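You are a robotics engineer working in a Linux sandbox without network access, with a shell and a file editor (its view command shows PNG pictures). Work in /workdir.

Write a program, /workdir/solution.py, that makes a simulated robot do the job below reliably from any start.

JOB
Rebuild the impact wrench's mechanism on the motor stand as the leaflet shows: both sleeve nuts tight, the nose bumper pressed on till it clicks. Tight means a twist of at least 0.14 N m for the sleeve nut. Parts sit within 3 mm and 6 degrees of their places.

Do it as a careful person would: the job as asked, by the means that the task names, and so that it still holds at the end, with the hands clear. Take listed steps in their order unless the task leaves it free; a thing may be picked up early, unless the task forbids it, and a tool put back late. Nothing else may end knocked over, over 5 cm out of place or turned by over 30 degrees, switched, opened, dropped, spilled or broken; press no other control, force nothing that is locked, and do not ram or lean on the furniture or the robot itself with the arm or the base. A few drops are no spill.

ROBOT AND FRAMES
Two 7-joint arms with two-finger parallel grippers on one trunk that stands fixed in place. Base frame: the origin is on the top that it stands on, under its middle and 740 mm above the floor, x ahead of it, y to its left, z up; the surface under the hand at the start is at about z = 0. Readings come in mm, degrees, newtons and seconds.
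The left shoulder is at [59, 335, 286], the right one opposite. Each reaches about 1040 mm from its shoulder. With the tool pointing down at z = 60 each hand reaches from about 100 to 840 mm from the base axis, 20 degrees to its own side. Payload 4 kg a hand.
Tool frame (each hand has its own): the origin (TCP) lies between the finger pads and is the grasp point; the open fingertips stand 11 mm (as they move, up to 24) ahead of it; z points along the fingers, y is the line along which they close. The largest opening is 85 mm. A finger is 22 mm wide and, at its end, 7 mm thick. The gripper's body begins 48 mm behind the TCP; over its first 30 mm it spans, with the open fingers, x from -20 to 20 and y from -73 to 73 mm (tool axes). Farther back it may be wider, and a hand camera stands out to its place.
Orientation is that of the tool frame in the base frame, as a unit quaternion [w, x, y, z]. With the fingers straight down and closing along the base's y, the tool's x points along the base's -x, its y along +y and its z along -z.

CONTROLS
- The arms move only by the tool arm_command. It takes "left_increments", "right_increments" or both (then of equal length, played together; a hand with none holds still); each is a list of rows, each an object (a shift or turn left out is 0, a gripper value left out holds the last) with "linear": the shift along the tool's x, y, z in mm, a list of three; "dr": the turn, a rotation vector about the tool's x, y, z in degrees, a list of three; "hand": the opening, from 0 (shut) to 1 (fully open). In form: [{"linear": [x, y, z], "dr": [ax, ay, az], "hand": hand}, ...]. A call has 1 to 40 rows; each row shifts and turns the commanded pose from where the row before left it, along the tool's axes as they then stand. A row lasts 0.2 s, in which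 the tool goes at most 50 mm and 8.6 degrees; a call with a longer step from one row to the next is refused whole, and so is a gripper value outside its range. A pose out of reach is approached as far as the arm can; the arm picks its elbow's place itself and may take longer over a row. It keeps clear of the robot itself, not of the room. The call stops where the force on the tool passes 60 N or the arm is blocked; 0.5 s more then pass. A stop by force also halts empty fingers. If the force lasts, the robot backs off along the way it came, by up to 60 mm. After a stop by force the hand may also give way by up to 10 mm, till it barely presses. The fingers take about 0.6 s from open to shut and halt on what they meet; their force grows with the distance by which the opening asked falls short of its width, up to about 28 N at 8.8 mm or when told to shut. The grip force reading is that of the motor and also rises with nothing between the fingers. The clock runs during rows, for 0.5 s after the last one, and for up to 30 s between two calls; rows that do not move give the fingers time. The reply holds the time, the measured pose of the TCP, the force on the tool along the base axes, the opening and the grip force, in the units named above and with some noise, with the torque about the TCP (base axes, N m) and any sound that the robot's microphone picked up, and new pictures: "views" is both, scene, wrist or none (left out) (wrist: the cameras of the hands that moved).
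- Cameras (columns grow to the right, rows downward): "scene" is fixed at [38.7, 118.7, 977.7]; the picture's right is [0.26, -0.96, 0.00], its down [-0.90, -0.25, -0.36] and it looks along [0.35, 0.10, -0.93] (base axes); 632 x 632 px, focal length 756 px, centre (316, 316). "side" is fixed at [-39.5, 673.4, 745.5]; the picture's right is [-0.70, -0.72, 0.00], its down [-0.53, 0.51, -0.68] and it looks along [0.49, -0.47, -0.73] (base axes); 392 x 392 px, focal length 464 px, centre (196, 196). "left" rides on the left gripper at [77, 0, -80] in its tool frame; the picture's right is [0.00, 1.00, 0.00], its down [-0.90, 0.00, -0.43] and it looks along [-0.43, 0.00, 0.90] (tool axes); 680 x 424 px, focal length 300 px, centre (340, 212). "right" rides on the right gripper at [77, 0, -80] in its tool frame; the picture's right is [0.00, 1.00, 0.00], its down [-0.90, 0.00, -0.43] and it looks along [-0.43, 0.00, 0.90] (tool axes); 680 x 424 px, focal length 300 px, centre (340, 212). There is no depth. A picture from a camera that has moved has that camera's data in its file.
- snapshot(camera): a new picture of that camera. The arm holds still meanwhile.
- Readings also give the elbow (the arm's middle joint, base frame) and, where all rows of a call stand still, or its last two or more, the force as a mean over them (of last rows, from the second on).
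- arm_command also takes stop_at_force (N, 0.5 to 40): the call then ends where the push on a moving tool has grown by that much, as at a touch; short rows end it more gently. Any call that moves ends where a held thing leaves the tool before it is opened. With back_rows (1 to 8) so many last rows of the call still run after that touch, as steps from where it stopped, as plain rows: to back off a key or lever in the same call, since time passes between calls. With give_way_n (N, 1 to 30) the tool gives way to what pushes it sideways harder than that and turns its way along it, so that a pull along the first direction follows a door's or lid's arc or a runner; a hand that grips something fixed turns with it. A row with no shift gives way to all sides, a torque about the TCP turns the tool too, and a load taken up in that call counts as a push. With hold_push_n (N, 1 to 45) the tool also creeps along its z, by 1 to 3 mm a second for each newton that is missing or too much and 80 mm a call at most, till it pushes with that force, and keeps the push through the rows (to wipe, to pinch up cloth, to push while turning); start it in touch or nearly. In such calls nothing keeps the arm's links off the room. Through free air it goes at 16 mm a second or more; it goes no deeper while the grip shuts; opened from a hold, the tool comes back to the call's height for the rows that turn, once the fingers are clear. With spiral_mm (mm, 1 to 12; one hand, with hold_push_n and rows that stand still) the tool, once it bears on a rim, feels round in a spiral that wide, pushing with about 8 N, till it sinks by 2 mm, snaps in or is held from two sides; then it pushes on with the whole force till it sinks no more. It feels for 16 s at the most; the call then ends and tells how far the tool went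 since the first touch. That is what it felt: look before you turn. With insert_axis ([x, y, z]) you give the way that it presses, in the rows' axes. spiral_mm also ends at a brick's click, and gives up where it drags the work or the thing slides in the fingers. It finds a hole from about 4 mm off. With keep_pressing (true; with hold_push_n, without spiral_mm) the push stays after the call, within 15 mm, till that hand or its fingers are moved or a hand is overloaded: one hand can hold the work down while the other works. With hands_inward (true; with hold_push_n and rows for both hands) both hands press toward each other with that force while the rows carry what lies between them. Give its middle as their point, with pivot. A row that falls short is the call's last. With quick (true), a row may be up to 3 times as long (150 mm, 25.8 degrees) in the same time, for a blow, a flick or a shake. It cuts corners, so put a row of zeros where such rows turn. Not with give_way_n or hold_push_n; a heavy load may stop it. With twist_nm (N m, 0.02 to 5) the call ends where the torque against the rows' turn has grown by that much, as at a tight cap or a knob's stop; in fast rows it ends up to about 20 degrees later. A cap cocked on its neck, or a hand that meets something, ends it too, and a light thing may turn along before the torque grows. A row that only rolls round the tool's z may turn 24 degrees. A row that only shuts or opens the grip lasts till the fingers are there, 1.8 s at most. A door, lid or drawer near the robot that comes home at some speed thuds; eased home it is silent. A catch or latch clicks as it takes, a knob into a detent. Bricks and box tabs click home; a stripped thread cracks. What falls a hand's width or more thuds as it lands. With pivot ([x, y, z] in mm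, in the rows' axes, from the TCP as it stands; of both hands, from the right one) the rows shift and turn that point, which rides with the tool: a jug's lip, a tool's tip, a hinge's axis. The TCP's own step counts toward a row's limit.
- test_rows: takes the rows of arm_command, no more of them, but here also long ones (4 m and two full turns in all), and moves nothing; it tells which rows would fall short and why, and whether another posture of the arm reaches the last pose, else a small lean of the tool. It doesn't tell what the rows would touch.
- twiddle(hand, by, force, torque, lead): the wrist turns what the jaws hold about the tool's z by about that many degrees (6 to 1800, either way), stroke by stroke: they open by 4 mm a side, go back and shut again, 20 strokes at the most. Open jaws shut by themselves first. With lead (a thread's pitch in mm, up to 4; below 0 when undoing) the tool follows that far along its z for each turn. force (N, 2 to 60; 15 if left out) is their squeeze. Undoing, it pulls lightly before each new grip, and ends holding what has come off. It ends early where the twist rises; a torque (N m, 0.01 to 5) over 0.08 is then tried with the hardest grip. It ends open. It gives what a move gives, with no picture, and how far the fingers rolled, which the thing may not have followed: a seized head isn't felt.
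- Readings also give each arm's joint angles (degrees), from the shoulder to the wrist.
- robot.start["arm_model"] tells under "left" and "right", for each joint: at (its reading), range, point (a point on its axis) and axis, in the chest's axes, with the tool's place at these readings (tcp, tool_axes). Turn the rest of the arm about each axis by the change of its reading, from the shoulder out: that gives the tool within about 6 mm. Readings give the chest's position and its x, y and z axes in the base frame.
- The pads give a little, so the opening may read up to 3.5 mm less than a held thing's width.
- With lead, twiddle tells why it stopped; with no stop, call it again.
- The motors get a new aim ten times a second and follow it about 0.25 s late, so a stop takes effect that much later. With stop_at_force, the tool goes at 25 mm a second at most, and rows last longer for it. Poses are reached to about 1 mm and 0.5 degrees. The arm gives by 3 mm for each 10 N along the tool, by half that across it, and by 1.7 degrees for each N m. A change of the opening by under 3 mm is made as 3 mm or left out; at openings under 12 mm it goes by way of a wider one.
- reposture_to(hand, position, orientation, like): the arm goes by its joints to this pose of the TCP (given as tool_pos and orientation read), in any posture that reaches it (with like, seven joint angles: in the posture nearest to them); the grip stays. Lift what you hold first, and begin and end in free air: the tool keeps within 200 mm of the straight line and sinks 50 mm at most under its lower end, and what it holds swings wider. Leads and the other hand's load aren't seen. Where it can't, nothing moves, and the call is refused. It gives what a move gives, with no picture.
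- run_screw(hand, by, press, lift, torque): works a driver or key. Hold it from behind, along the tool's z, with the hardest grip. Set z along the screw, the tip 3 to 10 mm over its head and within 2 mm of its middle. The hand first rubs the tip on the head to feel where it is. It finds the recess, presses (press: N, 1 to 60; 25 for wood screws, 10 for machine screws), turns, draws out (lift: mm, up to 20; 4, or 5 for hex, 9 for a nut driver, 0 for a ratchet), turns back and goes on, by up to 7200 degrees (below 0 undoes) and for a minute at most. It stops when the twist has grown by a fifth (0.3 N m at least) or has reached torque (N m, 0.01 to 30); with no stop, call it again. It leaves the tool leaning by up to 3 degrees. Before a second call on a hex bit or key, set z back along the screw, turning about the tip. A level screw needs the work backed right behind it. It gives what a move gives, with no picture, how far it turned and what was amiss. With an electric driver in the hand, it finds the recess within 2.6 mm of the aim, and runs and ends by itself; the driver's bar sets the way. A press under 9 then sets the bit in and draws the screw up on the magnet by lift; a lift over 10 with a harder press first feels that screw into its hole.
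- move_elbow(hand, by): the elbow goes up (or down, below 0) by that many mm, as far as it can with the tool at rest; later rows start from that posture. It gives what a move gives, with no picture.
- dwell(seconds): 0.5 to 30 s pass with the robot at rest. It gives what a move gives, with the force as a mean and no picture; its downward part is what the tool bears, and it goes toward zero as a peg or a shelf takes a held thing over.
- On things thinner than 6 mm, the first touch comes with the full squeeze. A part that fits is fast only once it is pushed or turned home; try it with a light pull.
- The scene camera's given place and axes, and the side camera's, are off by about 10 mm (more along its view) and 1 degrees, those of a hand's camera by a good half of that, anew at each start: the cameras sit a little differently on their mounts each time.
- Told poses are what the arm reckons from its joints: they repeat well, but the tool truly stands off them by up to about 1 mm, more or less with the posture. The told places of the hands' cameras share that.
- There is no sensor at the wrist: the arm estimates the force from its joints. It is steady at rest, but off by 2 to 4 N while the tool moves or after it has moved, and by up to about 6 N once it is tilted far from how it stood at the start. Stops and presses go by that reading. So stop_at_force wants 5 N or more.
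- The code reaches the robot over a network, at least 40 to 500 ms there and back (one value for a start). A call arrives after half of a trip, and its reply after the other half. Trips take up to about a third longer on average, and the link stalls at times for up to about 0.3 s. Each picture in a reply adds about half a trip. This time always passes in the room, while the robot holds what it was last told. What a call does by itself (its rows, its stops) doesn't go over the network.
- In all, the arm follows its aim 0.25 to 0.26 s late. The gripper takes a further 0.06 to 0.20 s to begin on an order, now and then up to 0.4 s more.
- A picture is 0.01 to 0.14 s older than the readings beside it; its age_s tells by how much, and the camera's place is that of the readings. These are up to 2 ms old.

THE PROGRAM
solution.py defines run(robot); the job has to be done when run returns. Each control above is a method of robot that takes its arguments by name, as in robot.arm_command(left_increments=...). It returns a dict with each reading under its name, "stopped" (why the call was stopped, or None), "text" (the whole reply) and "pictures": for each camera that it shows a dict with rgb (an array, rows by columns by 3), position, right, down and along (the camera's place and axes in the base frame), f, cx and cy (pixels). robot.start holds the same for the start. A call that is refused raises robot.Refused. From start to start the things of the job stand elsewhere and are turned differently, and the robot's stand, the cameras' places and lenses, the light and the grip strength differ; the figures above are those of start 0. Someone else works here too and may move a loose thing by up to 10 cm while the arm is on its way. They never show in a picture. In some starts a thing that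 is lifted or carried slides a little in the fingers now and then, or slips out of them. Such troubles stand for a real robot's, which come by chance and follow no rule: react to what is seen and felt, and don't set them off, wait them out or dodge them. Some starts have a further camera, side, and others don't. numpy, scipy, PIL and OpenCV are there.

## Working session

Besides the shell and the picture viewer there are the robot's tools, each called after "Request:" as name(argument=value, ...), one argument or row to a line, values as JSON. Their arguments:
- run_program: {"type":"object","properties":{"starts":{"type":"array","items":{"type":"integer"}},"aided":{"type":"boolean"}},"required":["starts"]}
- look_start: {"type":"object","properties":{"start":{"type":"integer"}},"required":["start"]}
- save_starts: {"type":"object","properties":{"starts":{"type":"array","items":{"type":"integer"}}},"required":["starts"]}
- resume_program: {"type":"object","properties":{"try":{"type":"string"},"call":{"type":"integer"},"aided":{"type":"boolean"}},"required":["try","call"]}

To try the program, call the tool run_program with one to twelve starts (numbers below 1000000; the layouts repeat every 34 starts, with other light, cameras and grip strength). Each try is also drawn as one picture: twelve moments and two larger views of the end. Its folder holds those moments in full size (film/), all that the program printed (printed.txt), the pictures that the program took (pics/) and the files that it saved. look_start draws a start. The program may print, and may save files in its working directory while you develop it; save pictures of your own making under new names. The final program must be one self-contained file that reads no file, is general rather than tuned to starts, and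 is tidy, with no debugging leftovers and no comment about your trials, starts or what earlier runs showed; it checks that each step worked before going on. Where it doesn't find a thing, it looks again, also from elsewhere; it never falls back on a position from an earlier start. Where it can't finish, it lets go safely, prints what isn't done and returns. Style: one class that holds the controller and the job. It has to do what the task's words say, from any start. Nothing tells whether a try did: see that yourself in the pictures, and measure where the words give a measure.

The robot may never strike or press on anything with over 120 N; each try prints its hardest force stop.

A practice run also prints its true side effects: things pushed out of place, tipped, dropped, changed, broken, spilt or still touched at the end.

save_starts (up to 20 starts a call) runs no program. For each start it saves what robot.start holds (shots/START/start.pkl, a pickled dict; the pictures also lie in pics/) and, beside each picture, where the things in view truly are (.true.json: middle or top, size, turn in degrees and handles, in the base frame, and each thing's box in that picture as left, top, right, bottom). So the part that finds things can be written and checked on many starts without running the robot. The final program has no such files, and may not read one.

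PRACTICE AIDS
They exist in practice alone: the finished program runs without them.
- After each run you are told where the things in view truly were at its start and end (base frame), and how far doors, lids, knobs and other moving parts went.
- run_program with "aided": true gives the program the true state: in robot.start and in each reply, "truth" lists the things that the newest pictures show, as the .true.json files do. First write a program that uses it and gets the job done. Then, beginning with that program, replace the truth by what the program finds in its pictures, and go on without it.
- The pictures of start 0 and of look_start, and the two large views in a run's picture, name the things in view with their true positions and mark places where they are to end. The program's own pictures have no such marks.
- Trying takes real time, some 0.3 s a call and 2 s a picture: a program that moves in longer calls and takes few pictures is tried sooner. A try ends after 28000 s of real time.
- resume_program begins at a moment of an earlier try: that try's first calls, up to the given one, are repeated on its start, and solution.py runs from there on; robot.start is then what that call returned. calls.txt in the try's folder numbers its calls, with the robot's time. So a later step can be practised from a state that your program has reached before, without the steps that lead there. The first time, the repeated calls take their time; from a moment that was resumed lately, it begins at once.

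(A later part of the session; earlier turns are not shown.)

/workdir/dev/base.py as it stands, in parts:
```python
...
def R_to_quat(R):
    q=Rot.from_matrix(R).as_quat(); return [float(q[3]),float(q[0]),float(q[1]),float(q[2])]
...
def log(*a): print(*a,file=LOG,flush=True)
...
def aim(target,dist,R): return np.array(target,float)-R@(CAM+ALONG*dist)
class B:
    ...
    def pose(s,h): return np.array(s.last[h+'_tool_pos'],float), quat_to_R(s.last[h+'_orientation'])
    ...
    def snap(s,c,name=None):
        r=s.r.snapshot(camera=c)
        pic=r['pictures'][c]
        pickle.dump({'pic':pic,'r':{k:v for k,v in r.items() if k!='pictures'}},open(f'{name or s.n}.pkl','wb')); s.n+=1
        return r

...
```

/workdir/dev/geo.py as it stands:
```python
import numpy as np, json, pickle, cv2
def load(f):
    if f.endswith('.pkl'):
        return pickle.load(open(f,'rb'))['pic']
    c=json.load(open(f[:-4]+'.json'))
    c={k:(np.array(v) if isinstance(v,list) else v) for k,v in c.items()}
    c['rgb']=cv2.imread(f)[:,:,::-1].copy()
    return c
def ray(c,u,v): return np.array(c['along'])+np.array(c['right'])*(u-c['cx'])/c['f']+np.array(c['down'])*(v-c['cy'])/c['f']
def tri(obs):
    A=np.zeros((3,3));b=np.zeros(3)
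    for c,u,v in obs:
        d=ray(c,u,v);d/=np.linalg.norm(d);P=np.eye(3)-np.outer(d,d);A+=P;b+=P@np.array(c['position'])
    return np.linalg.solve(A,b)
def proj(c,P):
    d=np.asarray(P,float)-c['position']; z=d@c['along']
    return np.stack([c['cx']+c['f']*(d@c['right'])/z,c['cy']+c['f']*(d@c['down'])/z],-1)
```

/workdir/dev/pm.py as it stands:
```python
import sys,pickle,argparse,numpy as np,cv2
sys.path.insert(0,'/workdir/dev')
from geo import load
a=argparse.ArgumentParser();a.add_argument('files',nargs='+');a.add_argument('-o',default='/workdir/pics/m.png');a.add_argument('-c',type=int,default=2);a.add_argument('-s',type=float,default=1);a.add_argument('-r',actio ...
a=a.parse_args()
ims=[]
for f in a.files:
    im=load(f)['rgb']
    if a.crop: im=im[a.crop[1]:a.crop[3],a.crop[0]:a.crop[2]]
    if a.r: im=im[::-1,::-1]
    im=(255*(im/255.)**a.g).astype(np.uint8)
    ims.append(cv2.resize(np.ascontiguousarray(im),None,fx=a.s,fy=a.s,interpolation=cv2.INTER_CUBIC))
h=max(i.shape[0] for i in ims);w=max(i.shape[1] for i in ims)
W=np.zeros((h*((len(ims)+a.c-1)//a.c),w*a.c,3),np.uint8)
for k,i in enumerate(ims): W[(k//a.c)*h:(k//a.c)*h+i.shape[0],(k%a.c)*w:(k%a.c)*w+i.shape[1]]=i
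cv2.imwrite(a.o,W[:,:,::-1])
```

View /workdir/pics/m.png

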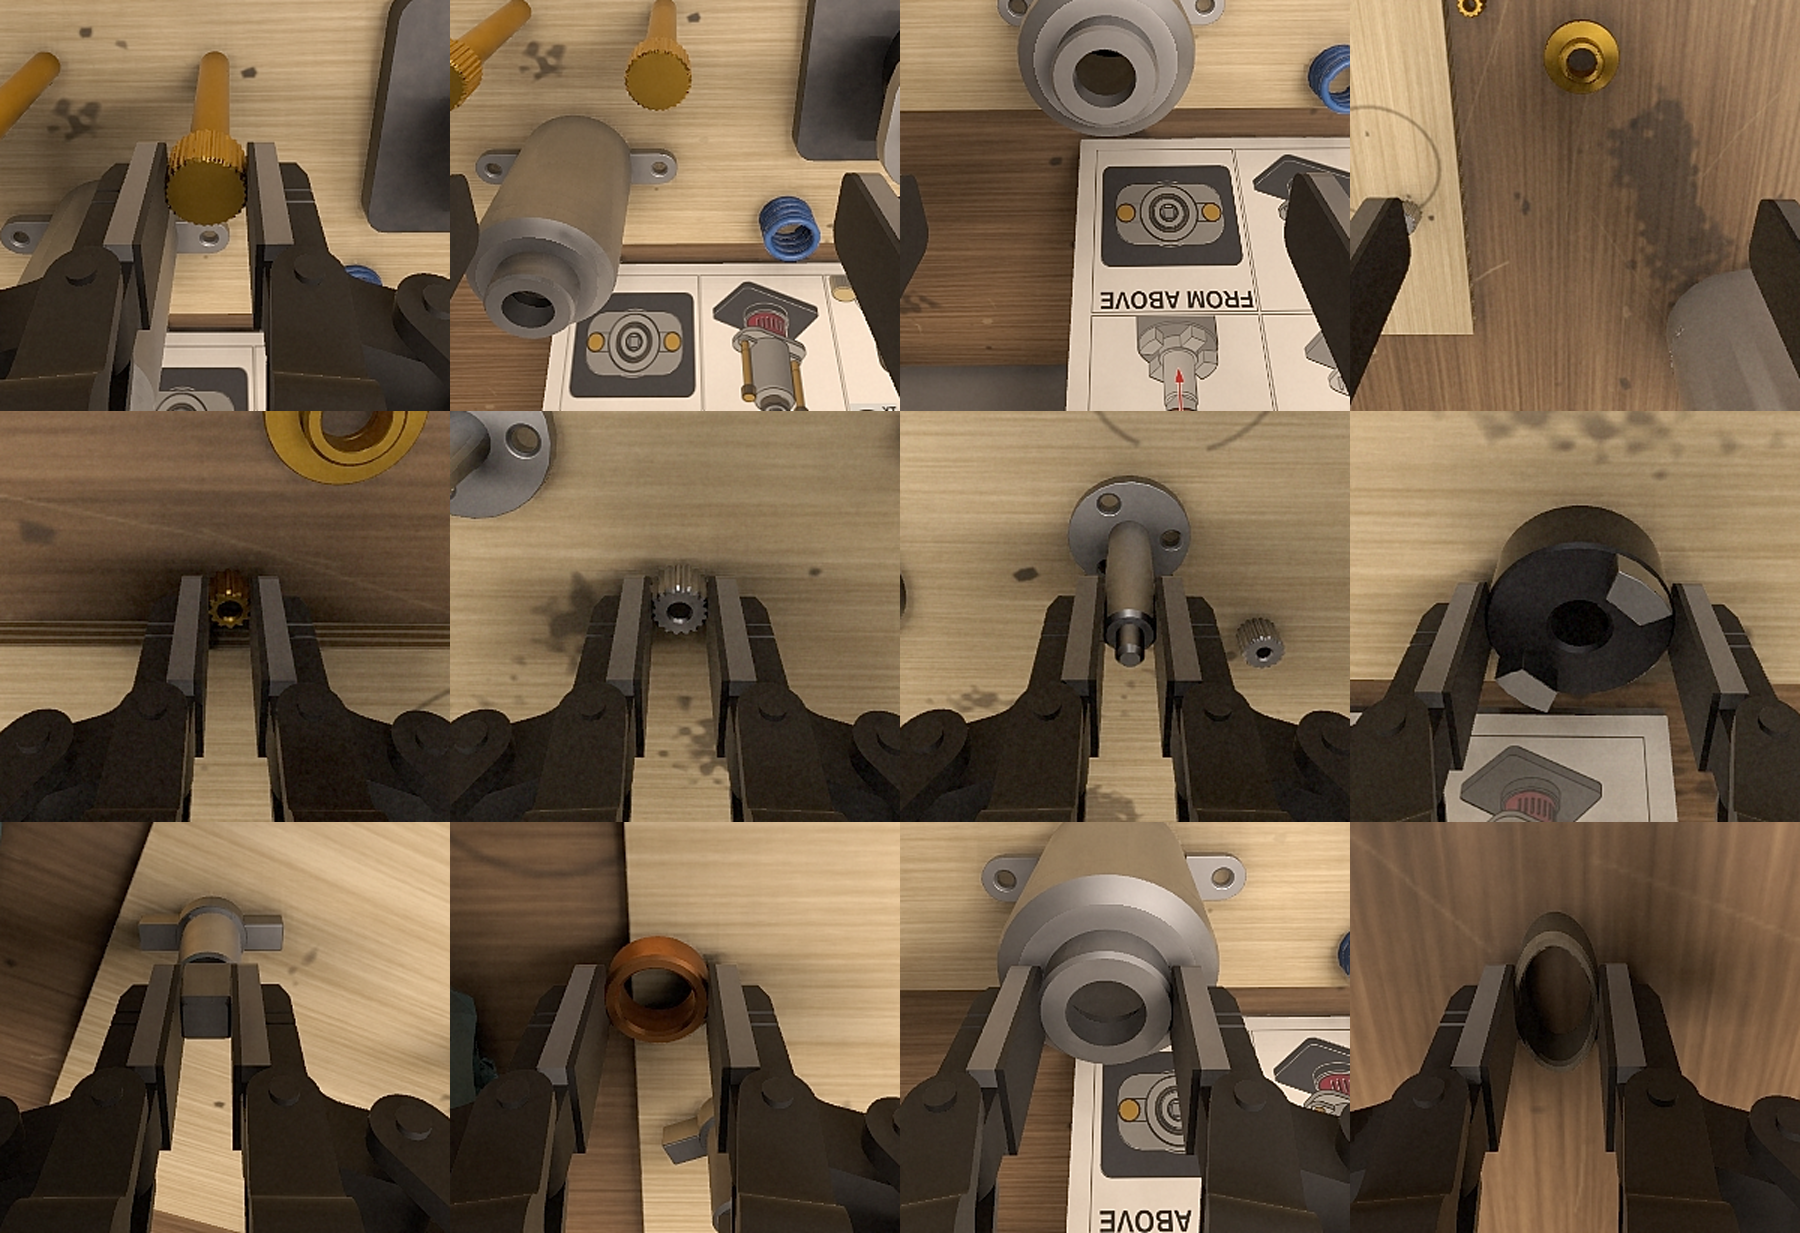

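```bash
cd /workdir; cat > dev/kin.py <<'EOF'
import numpy as np
from scipy.spatial.transform import Rotation
X,Y,Z=np.eye(3)
def turn(axis, degrees):
    return Rotation.from_rotvec(np.radians(degrees) * np.asarray(axis, float)).as_matrix()
def tool_down(yaw=0.0, pitch=0.0):
    return turn(Z, yaw) @ turn(Y, 180.0 - pitch)
def read_arm(model, chest):
    points = np.array(model['point'] + [model['tcp']], float)
    axes = np.array(model['axis'] + model['tool_axes'], float)
    for i in range(7):
        undo = turn(axes[i] / np.linalg.norm(axes[i]), -model['at'][i])
        points[i + 1:] = (points[i + 1:] - points[i]) @ undo.T + points[i]
        axes[i + 1:] = axes[i + 1:] @ undo.T
    points += chest
    return dict(shoulder=np.array([points[0, 0], points[0, 1], points[1, 2]]), upper=points[3, 2] - points[1, 2],
        fore=points[5, 2] - points[3, 2], hand=points[7, 2] - points[5, 2], signs=np.round(axes[:7].sum(1)), tool=axes[7:].T, range=np.array(model['range'])),points,axes
def ik(arm,p,R):
    w=p-R[:,2]*arm['hand']-arm['shoulder']; d=np.linalg.norm(w); a,b=arm['upper'],arm['fore']
    if not abs(a-b)<d<a+b: return None
    az=np.degrees(np.arctan2(w[1],w[0]))
    lean=np.degrees(np.arccos(w[2]/d)-np.arccos((a*a+d*d-b*b)/(2*a*d)))
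    bend=np.degrees(np.arccos((d*d-a*a-b*b)/(2*a*b)))
    rest=(turn(Z,az)@turn(Y,lean+bend)).T@R@arm['tool'].T
    return np.r_[az,lean,0,bend,Rotation.from_matrix(rest).as_euler('ZYZ',degrees=True)]*arm['signs']
EOF
python3 - <<'EOF'
import sys,pickle; sys.path.insert(0,'dev')
from kin import *
np.set_printoptions(suppress=True,precision=2,linewidth=150)
s=pickle.load(open('shots/0/start.pkl','rb'))
CAM=np.array([77,0,-80.]); ALONG=np.array([-0.4305,0,0.9026])
V=[((380,60),0,-15,300),((450,230),15,-5,310),((320,20),90,-20,290),((330,190),90,-15,290),((330,350),90,-10,290),((340,470),80,5,320),((220,420),135,0,310),((190,250),180,0,300),((200,60),170,-10,280),((400,130),150,-25,290)]
for h,sg in (('left',1),('right',-1)):
    arm,P,A=read_arm(s['arm_model'][h],np.array(s['chest position'])); print(arm); print(P)
    print(ik(arm,np.array(s[h+'_tool_pos']),tool_down()), s[h+'_joint angles'])
    for (x,y),yaw,pitch,d in V:
        R=tool_down(sg*yaw,pitch); p=np.array([x,sg*y,12])-R@(CAM+ALONG*d)
        print(p,p-R[:,2]*309,ik(arm,p,R))
EOF
```

```text
{'shoulder': array([ 59.9, 330. , 285.7]), 'upper': np.float64(420.80488303894805), 'fore': np.float64(314.31897027488094), 'hand': np.float64(309.5000033021456), 'signs': array([-1.,  1.,  1.,  1.,  1.,  1.,  1.]), 'tool': array([[-1., -0.,  0.],
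       [ 0., -1.,  0.],
       [ 0.,  0.,  1.]]), 'range': array([[-175.,  175.],
       [-126.,  126.],
       [-175.,  175.],
       [   2.,  145.],
       [-175.,  175.],
       [-117.,  117.],
       [-175.,  175.]])}
[[  59.9   330.    157.4 ]
 [  59.91  335.32  285.7 ]
 [  59.87  341.72  496.07]
 [  59.94  335.36  706.5 ]
 [  59.92  328.99  914.93]
 [  59.98  328.9  1020.82]
 [  59.99  328.66 1188.22]
 [  59.99  328.6  1330.32]]
[ -24.02    1.98    0.     95.41    0.01   82.6  -155.98] [-5.5, 1.5, 19.4, 96.0, -0.5, 82.6, -155.1]
[379.    60.   209.78] [458.98  60.   508.25] [ 34.07  28.89   0.    88.67  -8.62  75.12 149.08]
[412.5  219.95 215.97] [438.51 226.92 523.79] [ 15.23  17.14   0.   104.21  -2.82  63.   151.15]
[320.    37.2  199.16] [320.   142.89 489.52] [ 35.71  11.6    0.   119.82 -25.88  39.53  73.11]
[330.   190.83 199.94] [330.   270.8  498.42] [ 12.34   5.31   0.   125.6  -20.02  47.61  91.05]
[330.   334.44 199.3 ] [330.   388.1  503.61] [-12.16   4.72   0.   125.03 -12.27  53.02 109.8 ]
[326.33 392.47 214.74] [321.65 365.94 522.57] [ -7.81   1.21   0.   124.47   5.97  52.94 104.27]
[259.92 380.08 211.81] [259.92 380.08 520.81] [-14.06  -6.81   0.   132.25  -0.    54.57  59.06]
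[242.15 250.   202.78] [242.15 250.   511.78] [ 23.7   -6.89   0.   134.35  -0.01  52.53 -23.69]
[212.69  57.76 189.66] [159.85  67.08 493.97] [ 69.2    6.39   0.   125.39  12.46  43.74 -67.88]
[371.03 146.73 196.95] [257.94 212.02 476.99] [ 30.78   2.01   0.   134.7    1.04  18.29  -1.69]
{'shoulder': array([  59.9, -330. ,  285.7]), 'upper': np.float64(420.7628060712662), 'fore': np.float64(314.37286065446847), 'hand': np.float64(309.49996432497755), 'signs': array([ 1.,  1., -1.,  1., -1.,  1., -1.]), 'tool': array([[-1.,  0., -0.],
       [-0., -1.,  0.],
       [-0.,  0.,  1.]]), 'range': array([[-175.,  175.],
       [-126.,  126.],
       [-175.,  175.],
       [   2.,  145.],
       [-175.,  175.],
       [-117.,  117.],
       [-175.,  175.]])}
[[  59.9  -330.    157.4 ]
 [  59.92 -335.39  285.7 ]
 [  59.87 -341.78  496.12]
 [  59.87 -335.35  706.46]
 [  59.79 -329.    914.91]
 [  59.78 -328.85 1020.84]
 [  59.75 -328.61 1188.34]
 [  59.69 -328.57 1330.34]]
[ 47.55  21.65  -0.    74.39   0.    83.95 132.46] [49.3, 21.6, 2.8, 74.5, -1.0, 83.9, 133.6]
[379.   -60.   209.78] [458.98 -60.   508.25] [ 34.07  28.88  -0.    88.67  -8.63  75.12 149.08]
[ 412.5  -219.95  215.97] [ 438.51 -226.92  523.79] [ 15.23  17.13  -0.   104.21  -2.82  63.   151.16]
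[320.   -37.2  199.16] [ 320.   -142.89  489.52] [ 35.71  11.58  -0.   119.82 -25.85  39.54  73.09]
[ 330.   -190.83  199.94] [ 330.   -270.8   498.42] [ 12.34   5.29  -0.   125.59 -20.01  47.62  91.04]
[ 330.   -334.44  199.3 ] [ 330.   -388.1   503.61] [-12.16   4.71  -0.   125.02 -12.26  53.03 109.79]
[ 326.33 -392.47  214.74] [ 321.65 -365.94  522.57] [ -7.81   1.2   -0.   124.47   5.97  52.94 104.27]
[ 259.92 -380.08  211.81] [ 259.92 -380.08  520.81] [-14.06  -6.83  -0.   132.24   0.01  54.58  59.06]
[ 242.15 -250.    202.78] [ 242.15 -250.    511.78] [ 23.7   -6.9   -0.   134.35   0.    52.56 -23.69]
[212.69 -57.76 189.66] [159.85 -67.08 493.97] [ 69.2    6.38  -0.   125.39  12.45  43.76 -67.87]
[ 371.03 -146.73  196.95] [ 257.94 -212.02  476.99] [ 30.78   2.    -0.   134.69   1.07  18.32  -1.72]
```

```bash
cd /workdir; cat > dev/e5.py <<'EOF'
def run(robot):
    b=B(robot)
    arms={h:read_arm(robot.start['arm_model'][h],np.array(robot.start['chest position']))[0] for h in ('left','right')}
    def go(h,p,R):
        q=ik(arms[h],np.array(p,float),R); t=b.last['clock']
        try: b.last=robot.reposture_to(hand=h,position=[float(v) for v in p],orientation=R_to_quat(R),like=[float(v) for v in q])
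        except robot.Refused as e: log('REFUSED',e); return
        P,Q=b.pose(h); log('go',h,np.round(p),(P-p).round(1),q.round(),b.last[h+'_joint angles'],round(b.last['clock']-t,1),b.last['stopped'],b.last['text'].split('\n')[-1])
    V=[((450,230),15,-5,310),((380,60),0,-15,300),((320,20),90,-20,290),((330,190),90,-15,290),((330,350),90,0,290),((360,470),80,18,345),((200,410),125,12,320),((170,250),175,5,310),((190,60),170,-10,280),((420,150),140,-22,290)]
    park={'left':([250,480,350],tool_down(90)),'right':([240,-320,400],tool_down(-90))}
    go('left',*park['left'])
    for h,sg in (('right',-1),('left',1)):
        for k,((x,y),yaw,pitch,d) in enumerate(V):
            R=tool_down(sg*yaw,pitch); go(h,aim([x,sg*y,12],d,R),R); b.snap(h,f'{h}{k}')
        go(h,*park[h])
EOF
cat dev/base.py dev/kin.py dev/e5.py > solution.py
```

```text
(no output)
```

Request:
run_program(
  starts=[0],
)

```text
start 0: the program ran to its end; ended at 88 s after 43 calls; force stops 0; side effects: none; picture: runs/008_start0/film.png
truly, at the start (base frame, mm): motor stand middle [369.0, 150.0, 57.0], turned 170.0 degrees; sun gear middle [279.0, 449.0, 18.0], turned 45.0 degrees; planet gear middle [146.0, 383.0, 6.0], turned -17.0 degrees; planet gear middle [295.0, 245.0, 18.0], turned -115.0 degrees; planet gear middle [238.0, 343.0, 18.0], turned 1.0 degrees; ring gear middle [360.0, 290.0, 18.0], turned 136.0 degrees; cam shaft middle [399.0, 377.0, 43.0], turned 25.0 degrees; spring seat middle [264.0, 394.0, 19.0], turned -150.0 degrees; hammer spring middle [466.0, 340.0, 23.0], turned -104.0 degrees; impact hammer middle [533.0, 419.0, 14.0], turned -106.0 degrees; square drive anvil middle [238.0, -116.0, 37.0], turned -170.0 degrees; bronze bushing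 middle [213.0, -4.0, 13.0], turned -95.0 degrees; hammer case middle [446.0, -26.0, 60.0], turned -90.0 degrees; sleeve nut middle [358.0, 24.0, 55.0], turned -90.0 degrees; sleeve nut middle [358.0, -46.0, 55.0], turned -90.0 degrees; nose bumper middle [305.0, -7.0, 19.0], turned -138.0 degrees
truly, at the end (base frame, mm): motor stand middle [369.0, 150.0, 57.0], turned 170.0 degrees; sun gear middle [279.0, 449.0, 18.0], turned 45.0 degrees; planet gear middle [146.0, 383.0, 6.0], turned -17.0 degrees; planet gear middle [295.0, 245.0, 18.0], turned -115.0 degrees; planet gear middle [238.0, 343.0, 18.0], turned 1.0 degrees; ring gear middle [360.0, 290.0, 18.0], turned 136.0 degrees; cam shaft middle [399.0, 377.0, 43.0], turned 25.0 degrees; spring seat middle [264.0, 394.0, 19.0], turned -150.0 degrees; hammer spring middle [466.0, 340.0, 23.0], turned -104.0 degrees; impact hammer middle [533.0, 419.0, 14.0], turned -106.0 degrees; square drive anvil middle [238.0, -116.0, 37.0], turned -170.0 degrees; bronze bushing middle [213.0, -4.0, 13.0], turned -95.0 degrees; hammer case middle [446.0, -26.0, 60.0], turned -90.0 degrees; sleeve nut middle [358.0, 24.0, 55.0], turned -90.0 degrees; sleeve nut middle [358.0, -46.0, 55.0], turned -90.0 degrees; nose bumper middle [305.0, -7.0, 19.0], turned -138.0 degrees
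```

```bash
cd /workdir/runs/008*; cut -c1-250 log.txt;  python3 ../../dev/pm.py left?.pkl right?.pkl -c 4 -s 0.72
```

```text
go left [250 480 350] [0.4 0.  0. ] [-38.  -9.   0. 107.   0.  82. 128.] [-34.4, -9.5, 3.5, 107.0, 0.4, 82.6, 127.7] 15.0 None chest axes: [[1.0, 0.0, 0.0], [0.0, 1.0, 0.0], [0.0, 0.0, 1.0]]
go right [ 412. -220.  216.] [-0.3 -0.5 -0.4] [ 15.  17.  -0. 104.  -3.  63. 151.] [15.9, 17.0, 1.4, 104.5, -3.5, 62.7, 152.0] 2.2 None chest axes: [[1.0, 0.0, 0.0], [0.0, 1.0, 0.0], [0.0, 0.0, 1.0]]
go right [379. -60. 210.] [ 0.2 -0.3  0.3] [ 34.  29.  -0.  89.  -9.  75. 149.] [31.4, 29.1, -3.8, 88.4, -7.0, 75.1, 147.8] 2.4 None chest axes: [[1.0, 0.0, 0.0], [0.0, 1.0, 0.0], [0.0, 0.0, 1.0]]
go right [320. -37. 199.] [ 0.5 -0.9  0.5] [ 36.  12.  -0. 120. -26.  40.  73.] [36.2, 11.4, 0.7, 119.8, -25.6, 39.7, 73.2] 4.8 None chest axes: [[1.0, 0.0, 0.0], [0.0, 1.0, 0.0], [0.0, 0.0, 1.0]]
go right [ 330. -191.  200.] [0.  0.2 0.2] [ 12.   5.  -0. 126. -20.  48.  91.] [15.0, 5.3, 3.3, 125.6, -20.5, 48.0, 92.2] 2.7 None chest axes: [[1.0, 0.0, 0.0], [0.0, 1.0, 0.0], [0.0, 0.0, 1.0]]
go right [ 330. -302.  194.] [-0.1  0.4 -0.8] [  6.   4.  -0. 126.   0.  50.  84.] [12.6, 4.0, 7.4, 126.2, -0.8, 49.8, 85.1] 1.9 None chest axes: [[1.0, 0.0, 0.0], [0.0, 1.0, 0.0], [0.0, 0.0, 1.0]]
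go right [ 336. -333.  210.] [-0.1  0.6 -0.4] [ 19.   5.  -0. 125.  22.  55.  67.] [21.6, 4.5, 2.5, 125.3, 21.5, 55.1, 67.9] 2.0 None chest axes: [[1.0, 0.0, 0.0], [0.0, 1.0, 0.0], [0.0, 0.0, 1.0]]
go right [ 259. -326.  204.] [0.2 0.6 0.1] [ 14.   0.  -0. 129.   9.  60.  36.] [18.9, -0.3, 5.3, 129.8, 9.4, 59.6, 35.9] 2.5 None chest axes: [[1.0, 0.0, 0.0], [0.0, 1.0, 0.0], [0.0, 0.0, 1.0]]
go right [ 243. -244.  206.] [ 0.2  0.1 -0.5] [ 23.  -3.  -0. 130.  -2.  57. -17.] [22.0, -2.7, -0.8, 130.4, -1.6, 57.2, -16.9] 3.6 None chest axes: [[1.0, 0.0, 0.0], [0.0, 1.0, 0.0], [0.0, 0.0, 1.0]]
go right [203. -58. 190.] [-0.2  0.5 -0.5] [ 71.   6.  -0. 126.  13.  44. -70.] [68.4, 6.2, -2.9, 125.7, 13.2, 44.1, -70.6] 3.8 None chest axes: [[1.0, 0.0, 0.0], [0.0, 1.0, 0.0], [0.0, 0.0, 1.0]]
go right [ 402. -165.  198.] [ 0.2  0.5 -0.6] [ 20.   6.  -0. 128. -17.  26.  35.] [24.1, 5.9, 5.1, 128.2, -18.6, 26.6, 36.1] 6.1 None chest axes: [[1.0, 0.0, 0.0], [0.0, 1.0, 0.0], [0.0, 0.0, 1.0]]
go right [ 240 -320  400] [0.1 0.6 0.1] [  3. -18.  -0. 104.   0.  94.  87.] [6.1, -18.6, 1.8, 104.0, 0.7, 94.4, 85.6] 4.4 None chest axes: [[1.0, 0.0, 0.0], [0.0, 1.0, 0.0], [0.0, 0.0, 1.0]]
go left [412. 220. 216.] [ 0.4 -0.7 -0.5] [ 15.  17.   0. 104.  -3.  63. 151.] [15.9, 17.2, 1.0, 104.2, -3.1, 63.0, 151.4] 3.0 None chest axes: [[1.0, 0.0, 0.0], [0.0, 1.0, 0.0], [0.0, 0.0, 1.0]]
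go left [379.  60. 210.] [-1.  -0.6 -1. ] [ 34.  29.   0.  89.  -9.  75. 149.] [31.8, 29.0, -3.4, 88.8, -7.1, 74.8, 147.5] 1.6 None chest axes: [[1.0, -0.0001, 0.0], [0.0001, 1.0, 0.0], [0.0, 0.0, 1.0]]
go left [320.  37. 199.] [0.4 0.5 0.3] [ 36.  12.   0. 120. -26.  40.  73.] [34.9, 11.6, -0.6, 119.7, -25.7, 39.7, 73.2] 4.7 None chest axes: [[1.0, 0.0, 0.0], [0.0, 1.0, 0.0], [0.0, 0.0, 1.0]]
go left [330. 191. 200.] [0.  0.2 0.5] [ 12.   5.   0. 126. -20.  48.  91.] [13.8, 5.0, 2.0, 126.0, -20.5, 47.4, 91.7] 1.9 None chest axes: [[1.0, 0.0, 0.0], [0.0, 1.0, 0.0], [0.0, 0.0, 1.0]]
go left [330. 302. 194.] [0.1 0.7 0. ] [  6.   4.   0. 126.  -0.  50.  84.] [11.2, 4.1, 6.2, 126.0, -0.7, 50.0, 85.7] 2.0 None chest axes: [[1.0, 0.0, 0.0], [0.0, 1.0, 0.0], [0.0, 0.0, 1.0]]
go left [336. 333. 210.] [0.4 0.2 0.1] [ 19.   5.   0. 125.  22.  55.  67.] [20.3, 4.4, 1.5, 125.2, 21.5, 55.1, 67.9] 2.0 None chest axes: [[1.0, 0.0, 0.0], [0.0, 1.0, 0.0], [0.0, 0.0, 1.0]]
go left [259. 326. 204.] [-0.2  0.1  0.5] [ 14.   0.   0. 129.   9.  60.  36.] [17.5, -0.4, 4.4, 129.8, 9.1, 59.7, 36.6] 2.5 None chest axes: [[1.0, 0.0, 0.0], [0.0, 1.0, 0.0], [0.0, 0.0, 1.0]]
go left [243. 244. 206.] [-0.1 -0.3  0.5] [ 23.  -3.   0. 130.  -2.  57. -17.] [20.9, -2.8, -1.7, 130.3, -1.8, 57.3, -16.6] 3.6 None chest axes: [[1.0, 0.0, 0.0], [0.0, 1.0, 0.0], [0.0, 0.0, 1.0]]
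go left [203.  58. 190.] [-0.5 -0.2  0.2] [ 71.   6.   0. 126.  13.  44. -70.] [68.6, 6.2, -2.6, 125.6, 13.0, 44.4, -70.4] 3.6 None chest axes: [[1.0, 0.0, 0.0], [0.0, 1.0, 0.0], [0.0, 0.0, 1.0]]
go left [402. 165. 198.] [-0.3  0.1 -0.1] [ 20.   6.   0. 128. -17.  26.  35.] [24.5, 5.7, 5.5, 128.5, -18.6, 26.3, 36.2] 6.1 None chest axes: [[1.0, 0.0, 0.0], [0.0, 1.0, 0.0], [0.0, 0.0, 1.0]]
go left [250 480 350] [-0.3  0.1  0.4] [-38.  -9.   0. 107.   0.  82. 128.] [-34.9, -9.7, 3.4, 107.1, 0.3, 82.5, 128.1] 5.6 None chest axes: [[1.0, 0.0, 0.0], [0.0, 1.0, 0.0], [0.0, 0.0, 1.0]]
```

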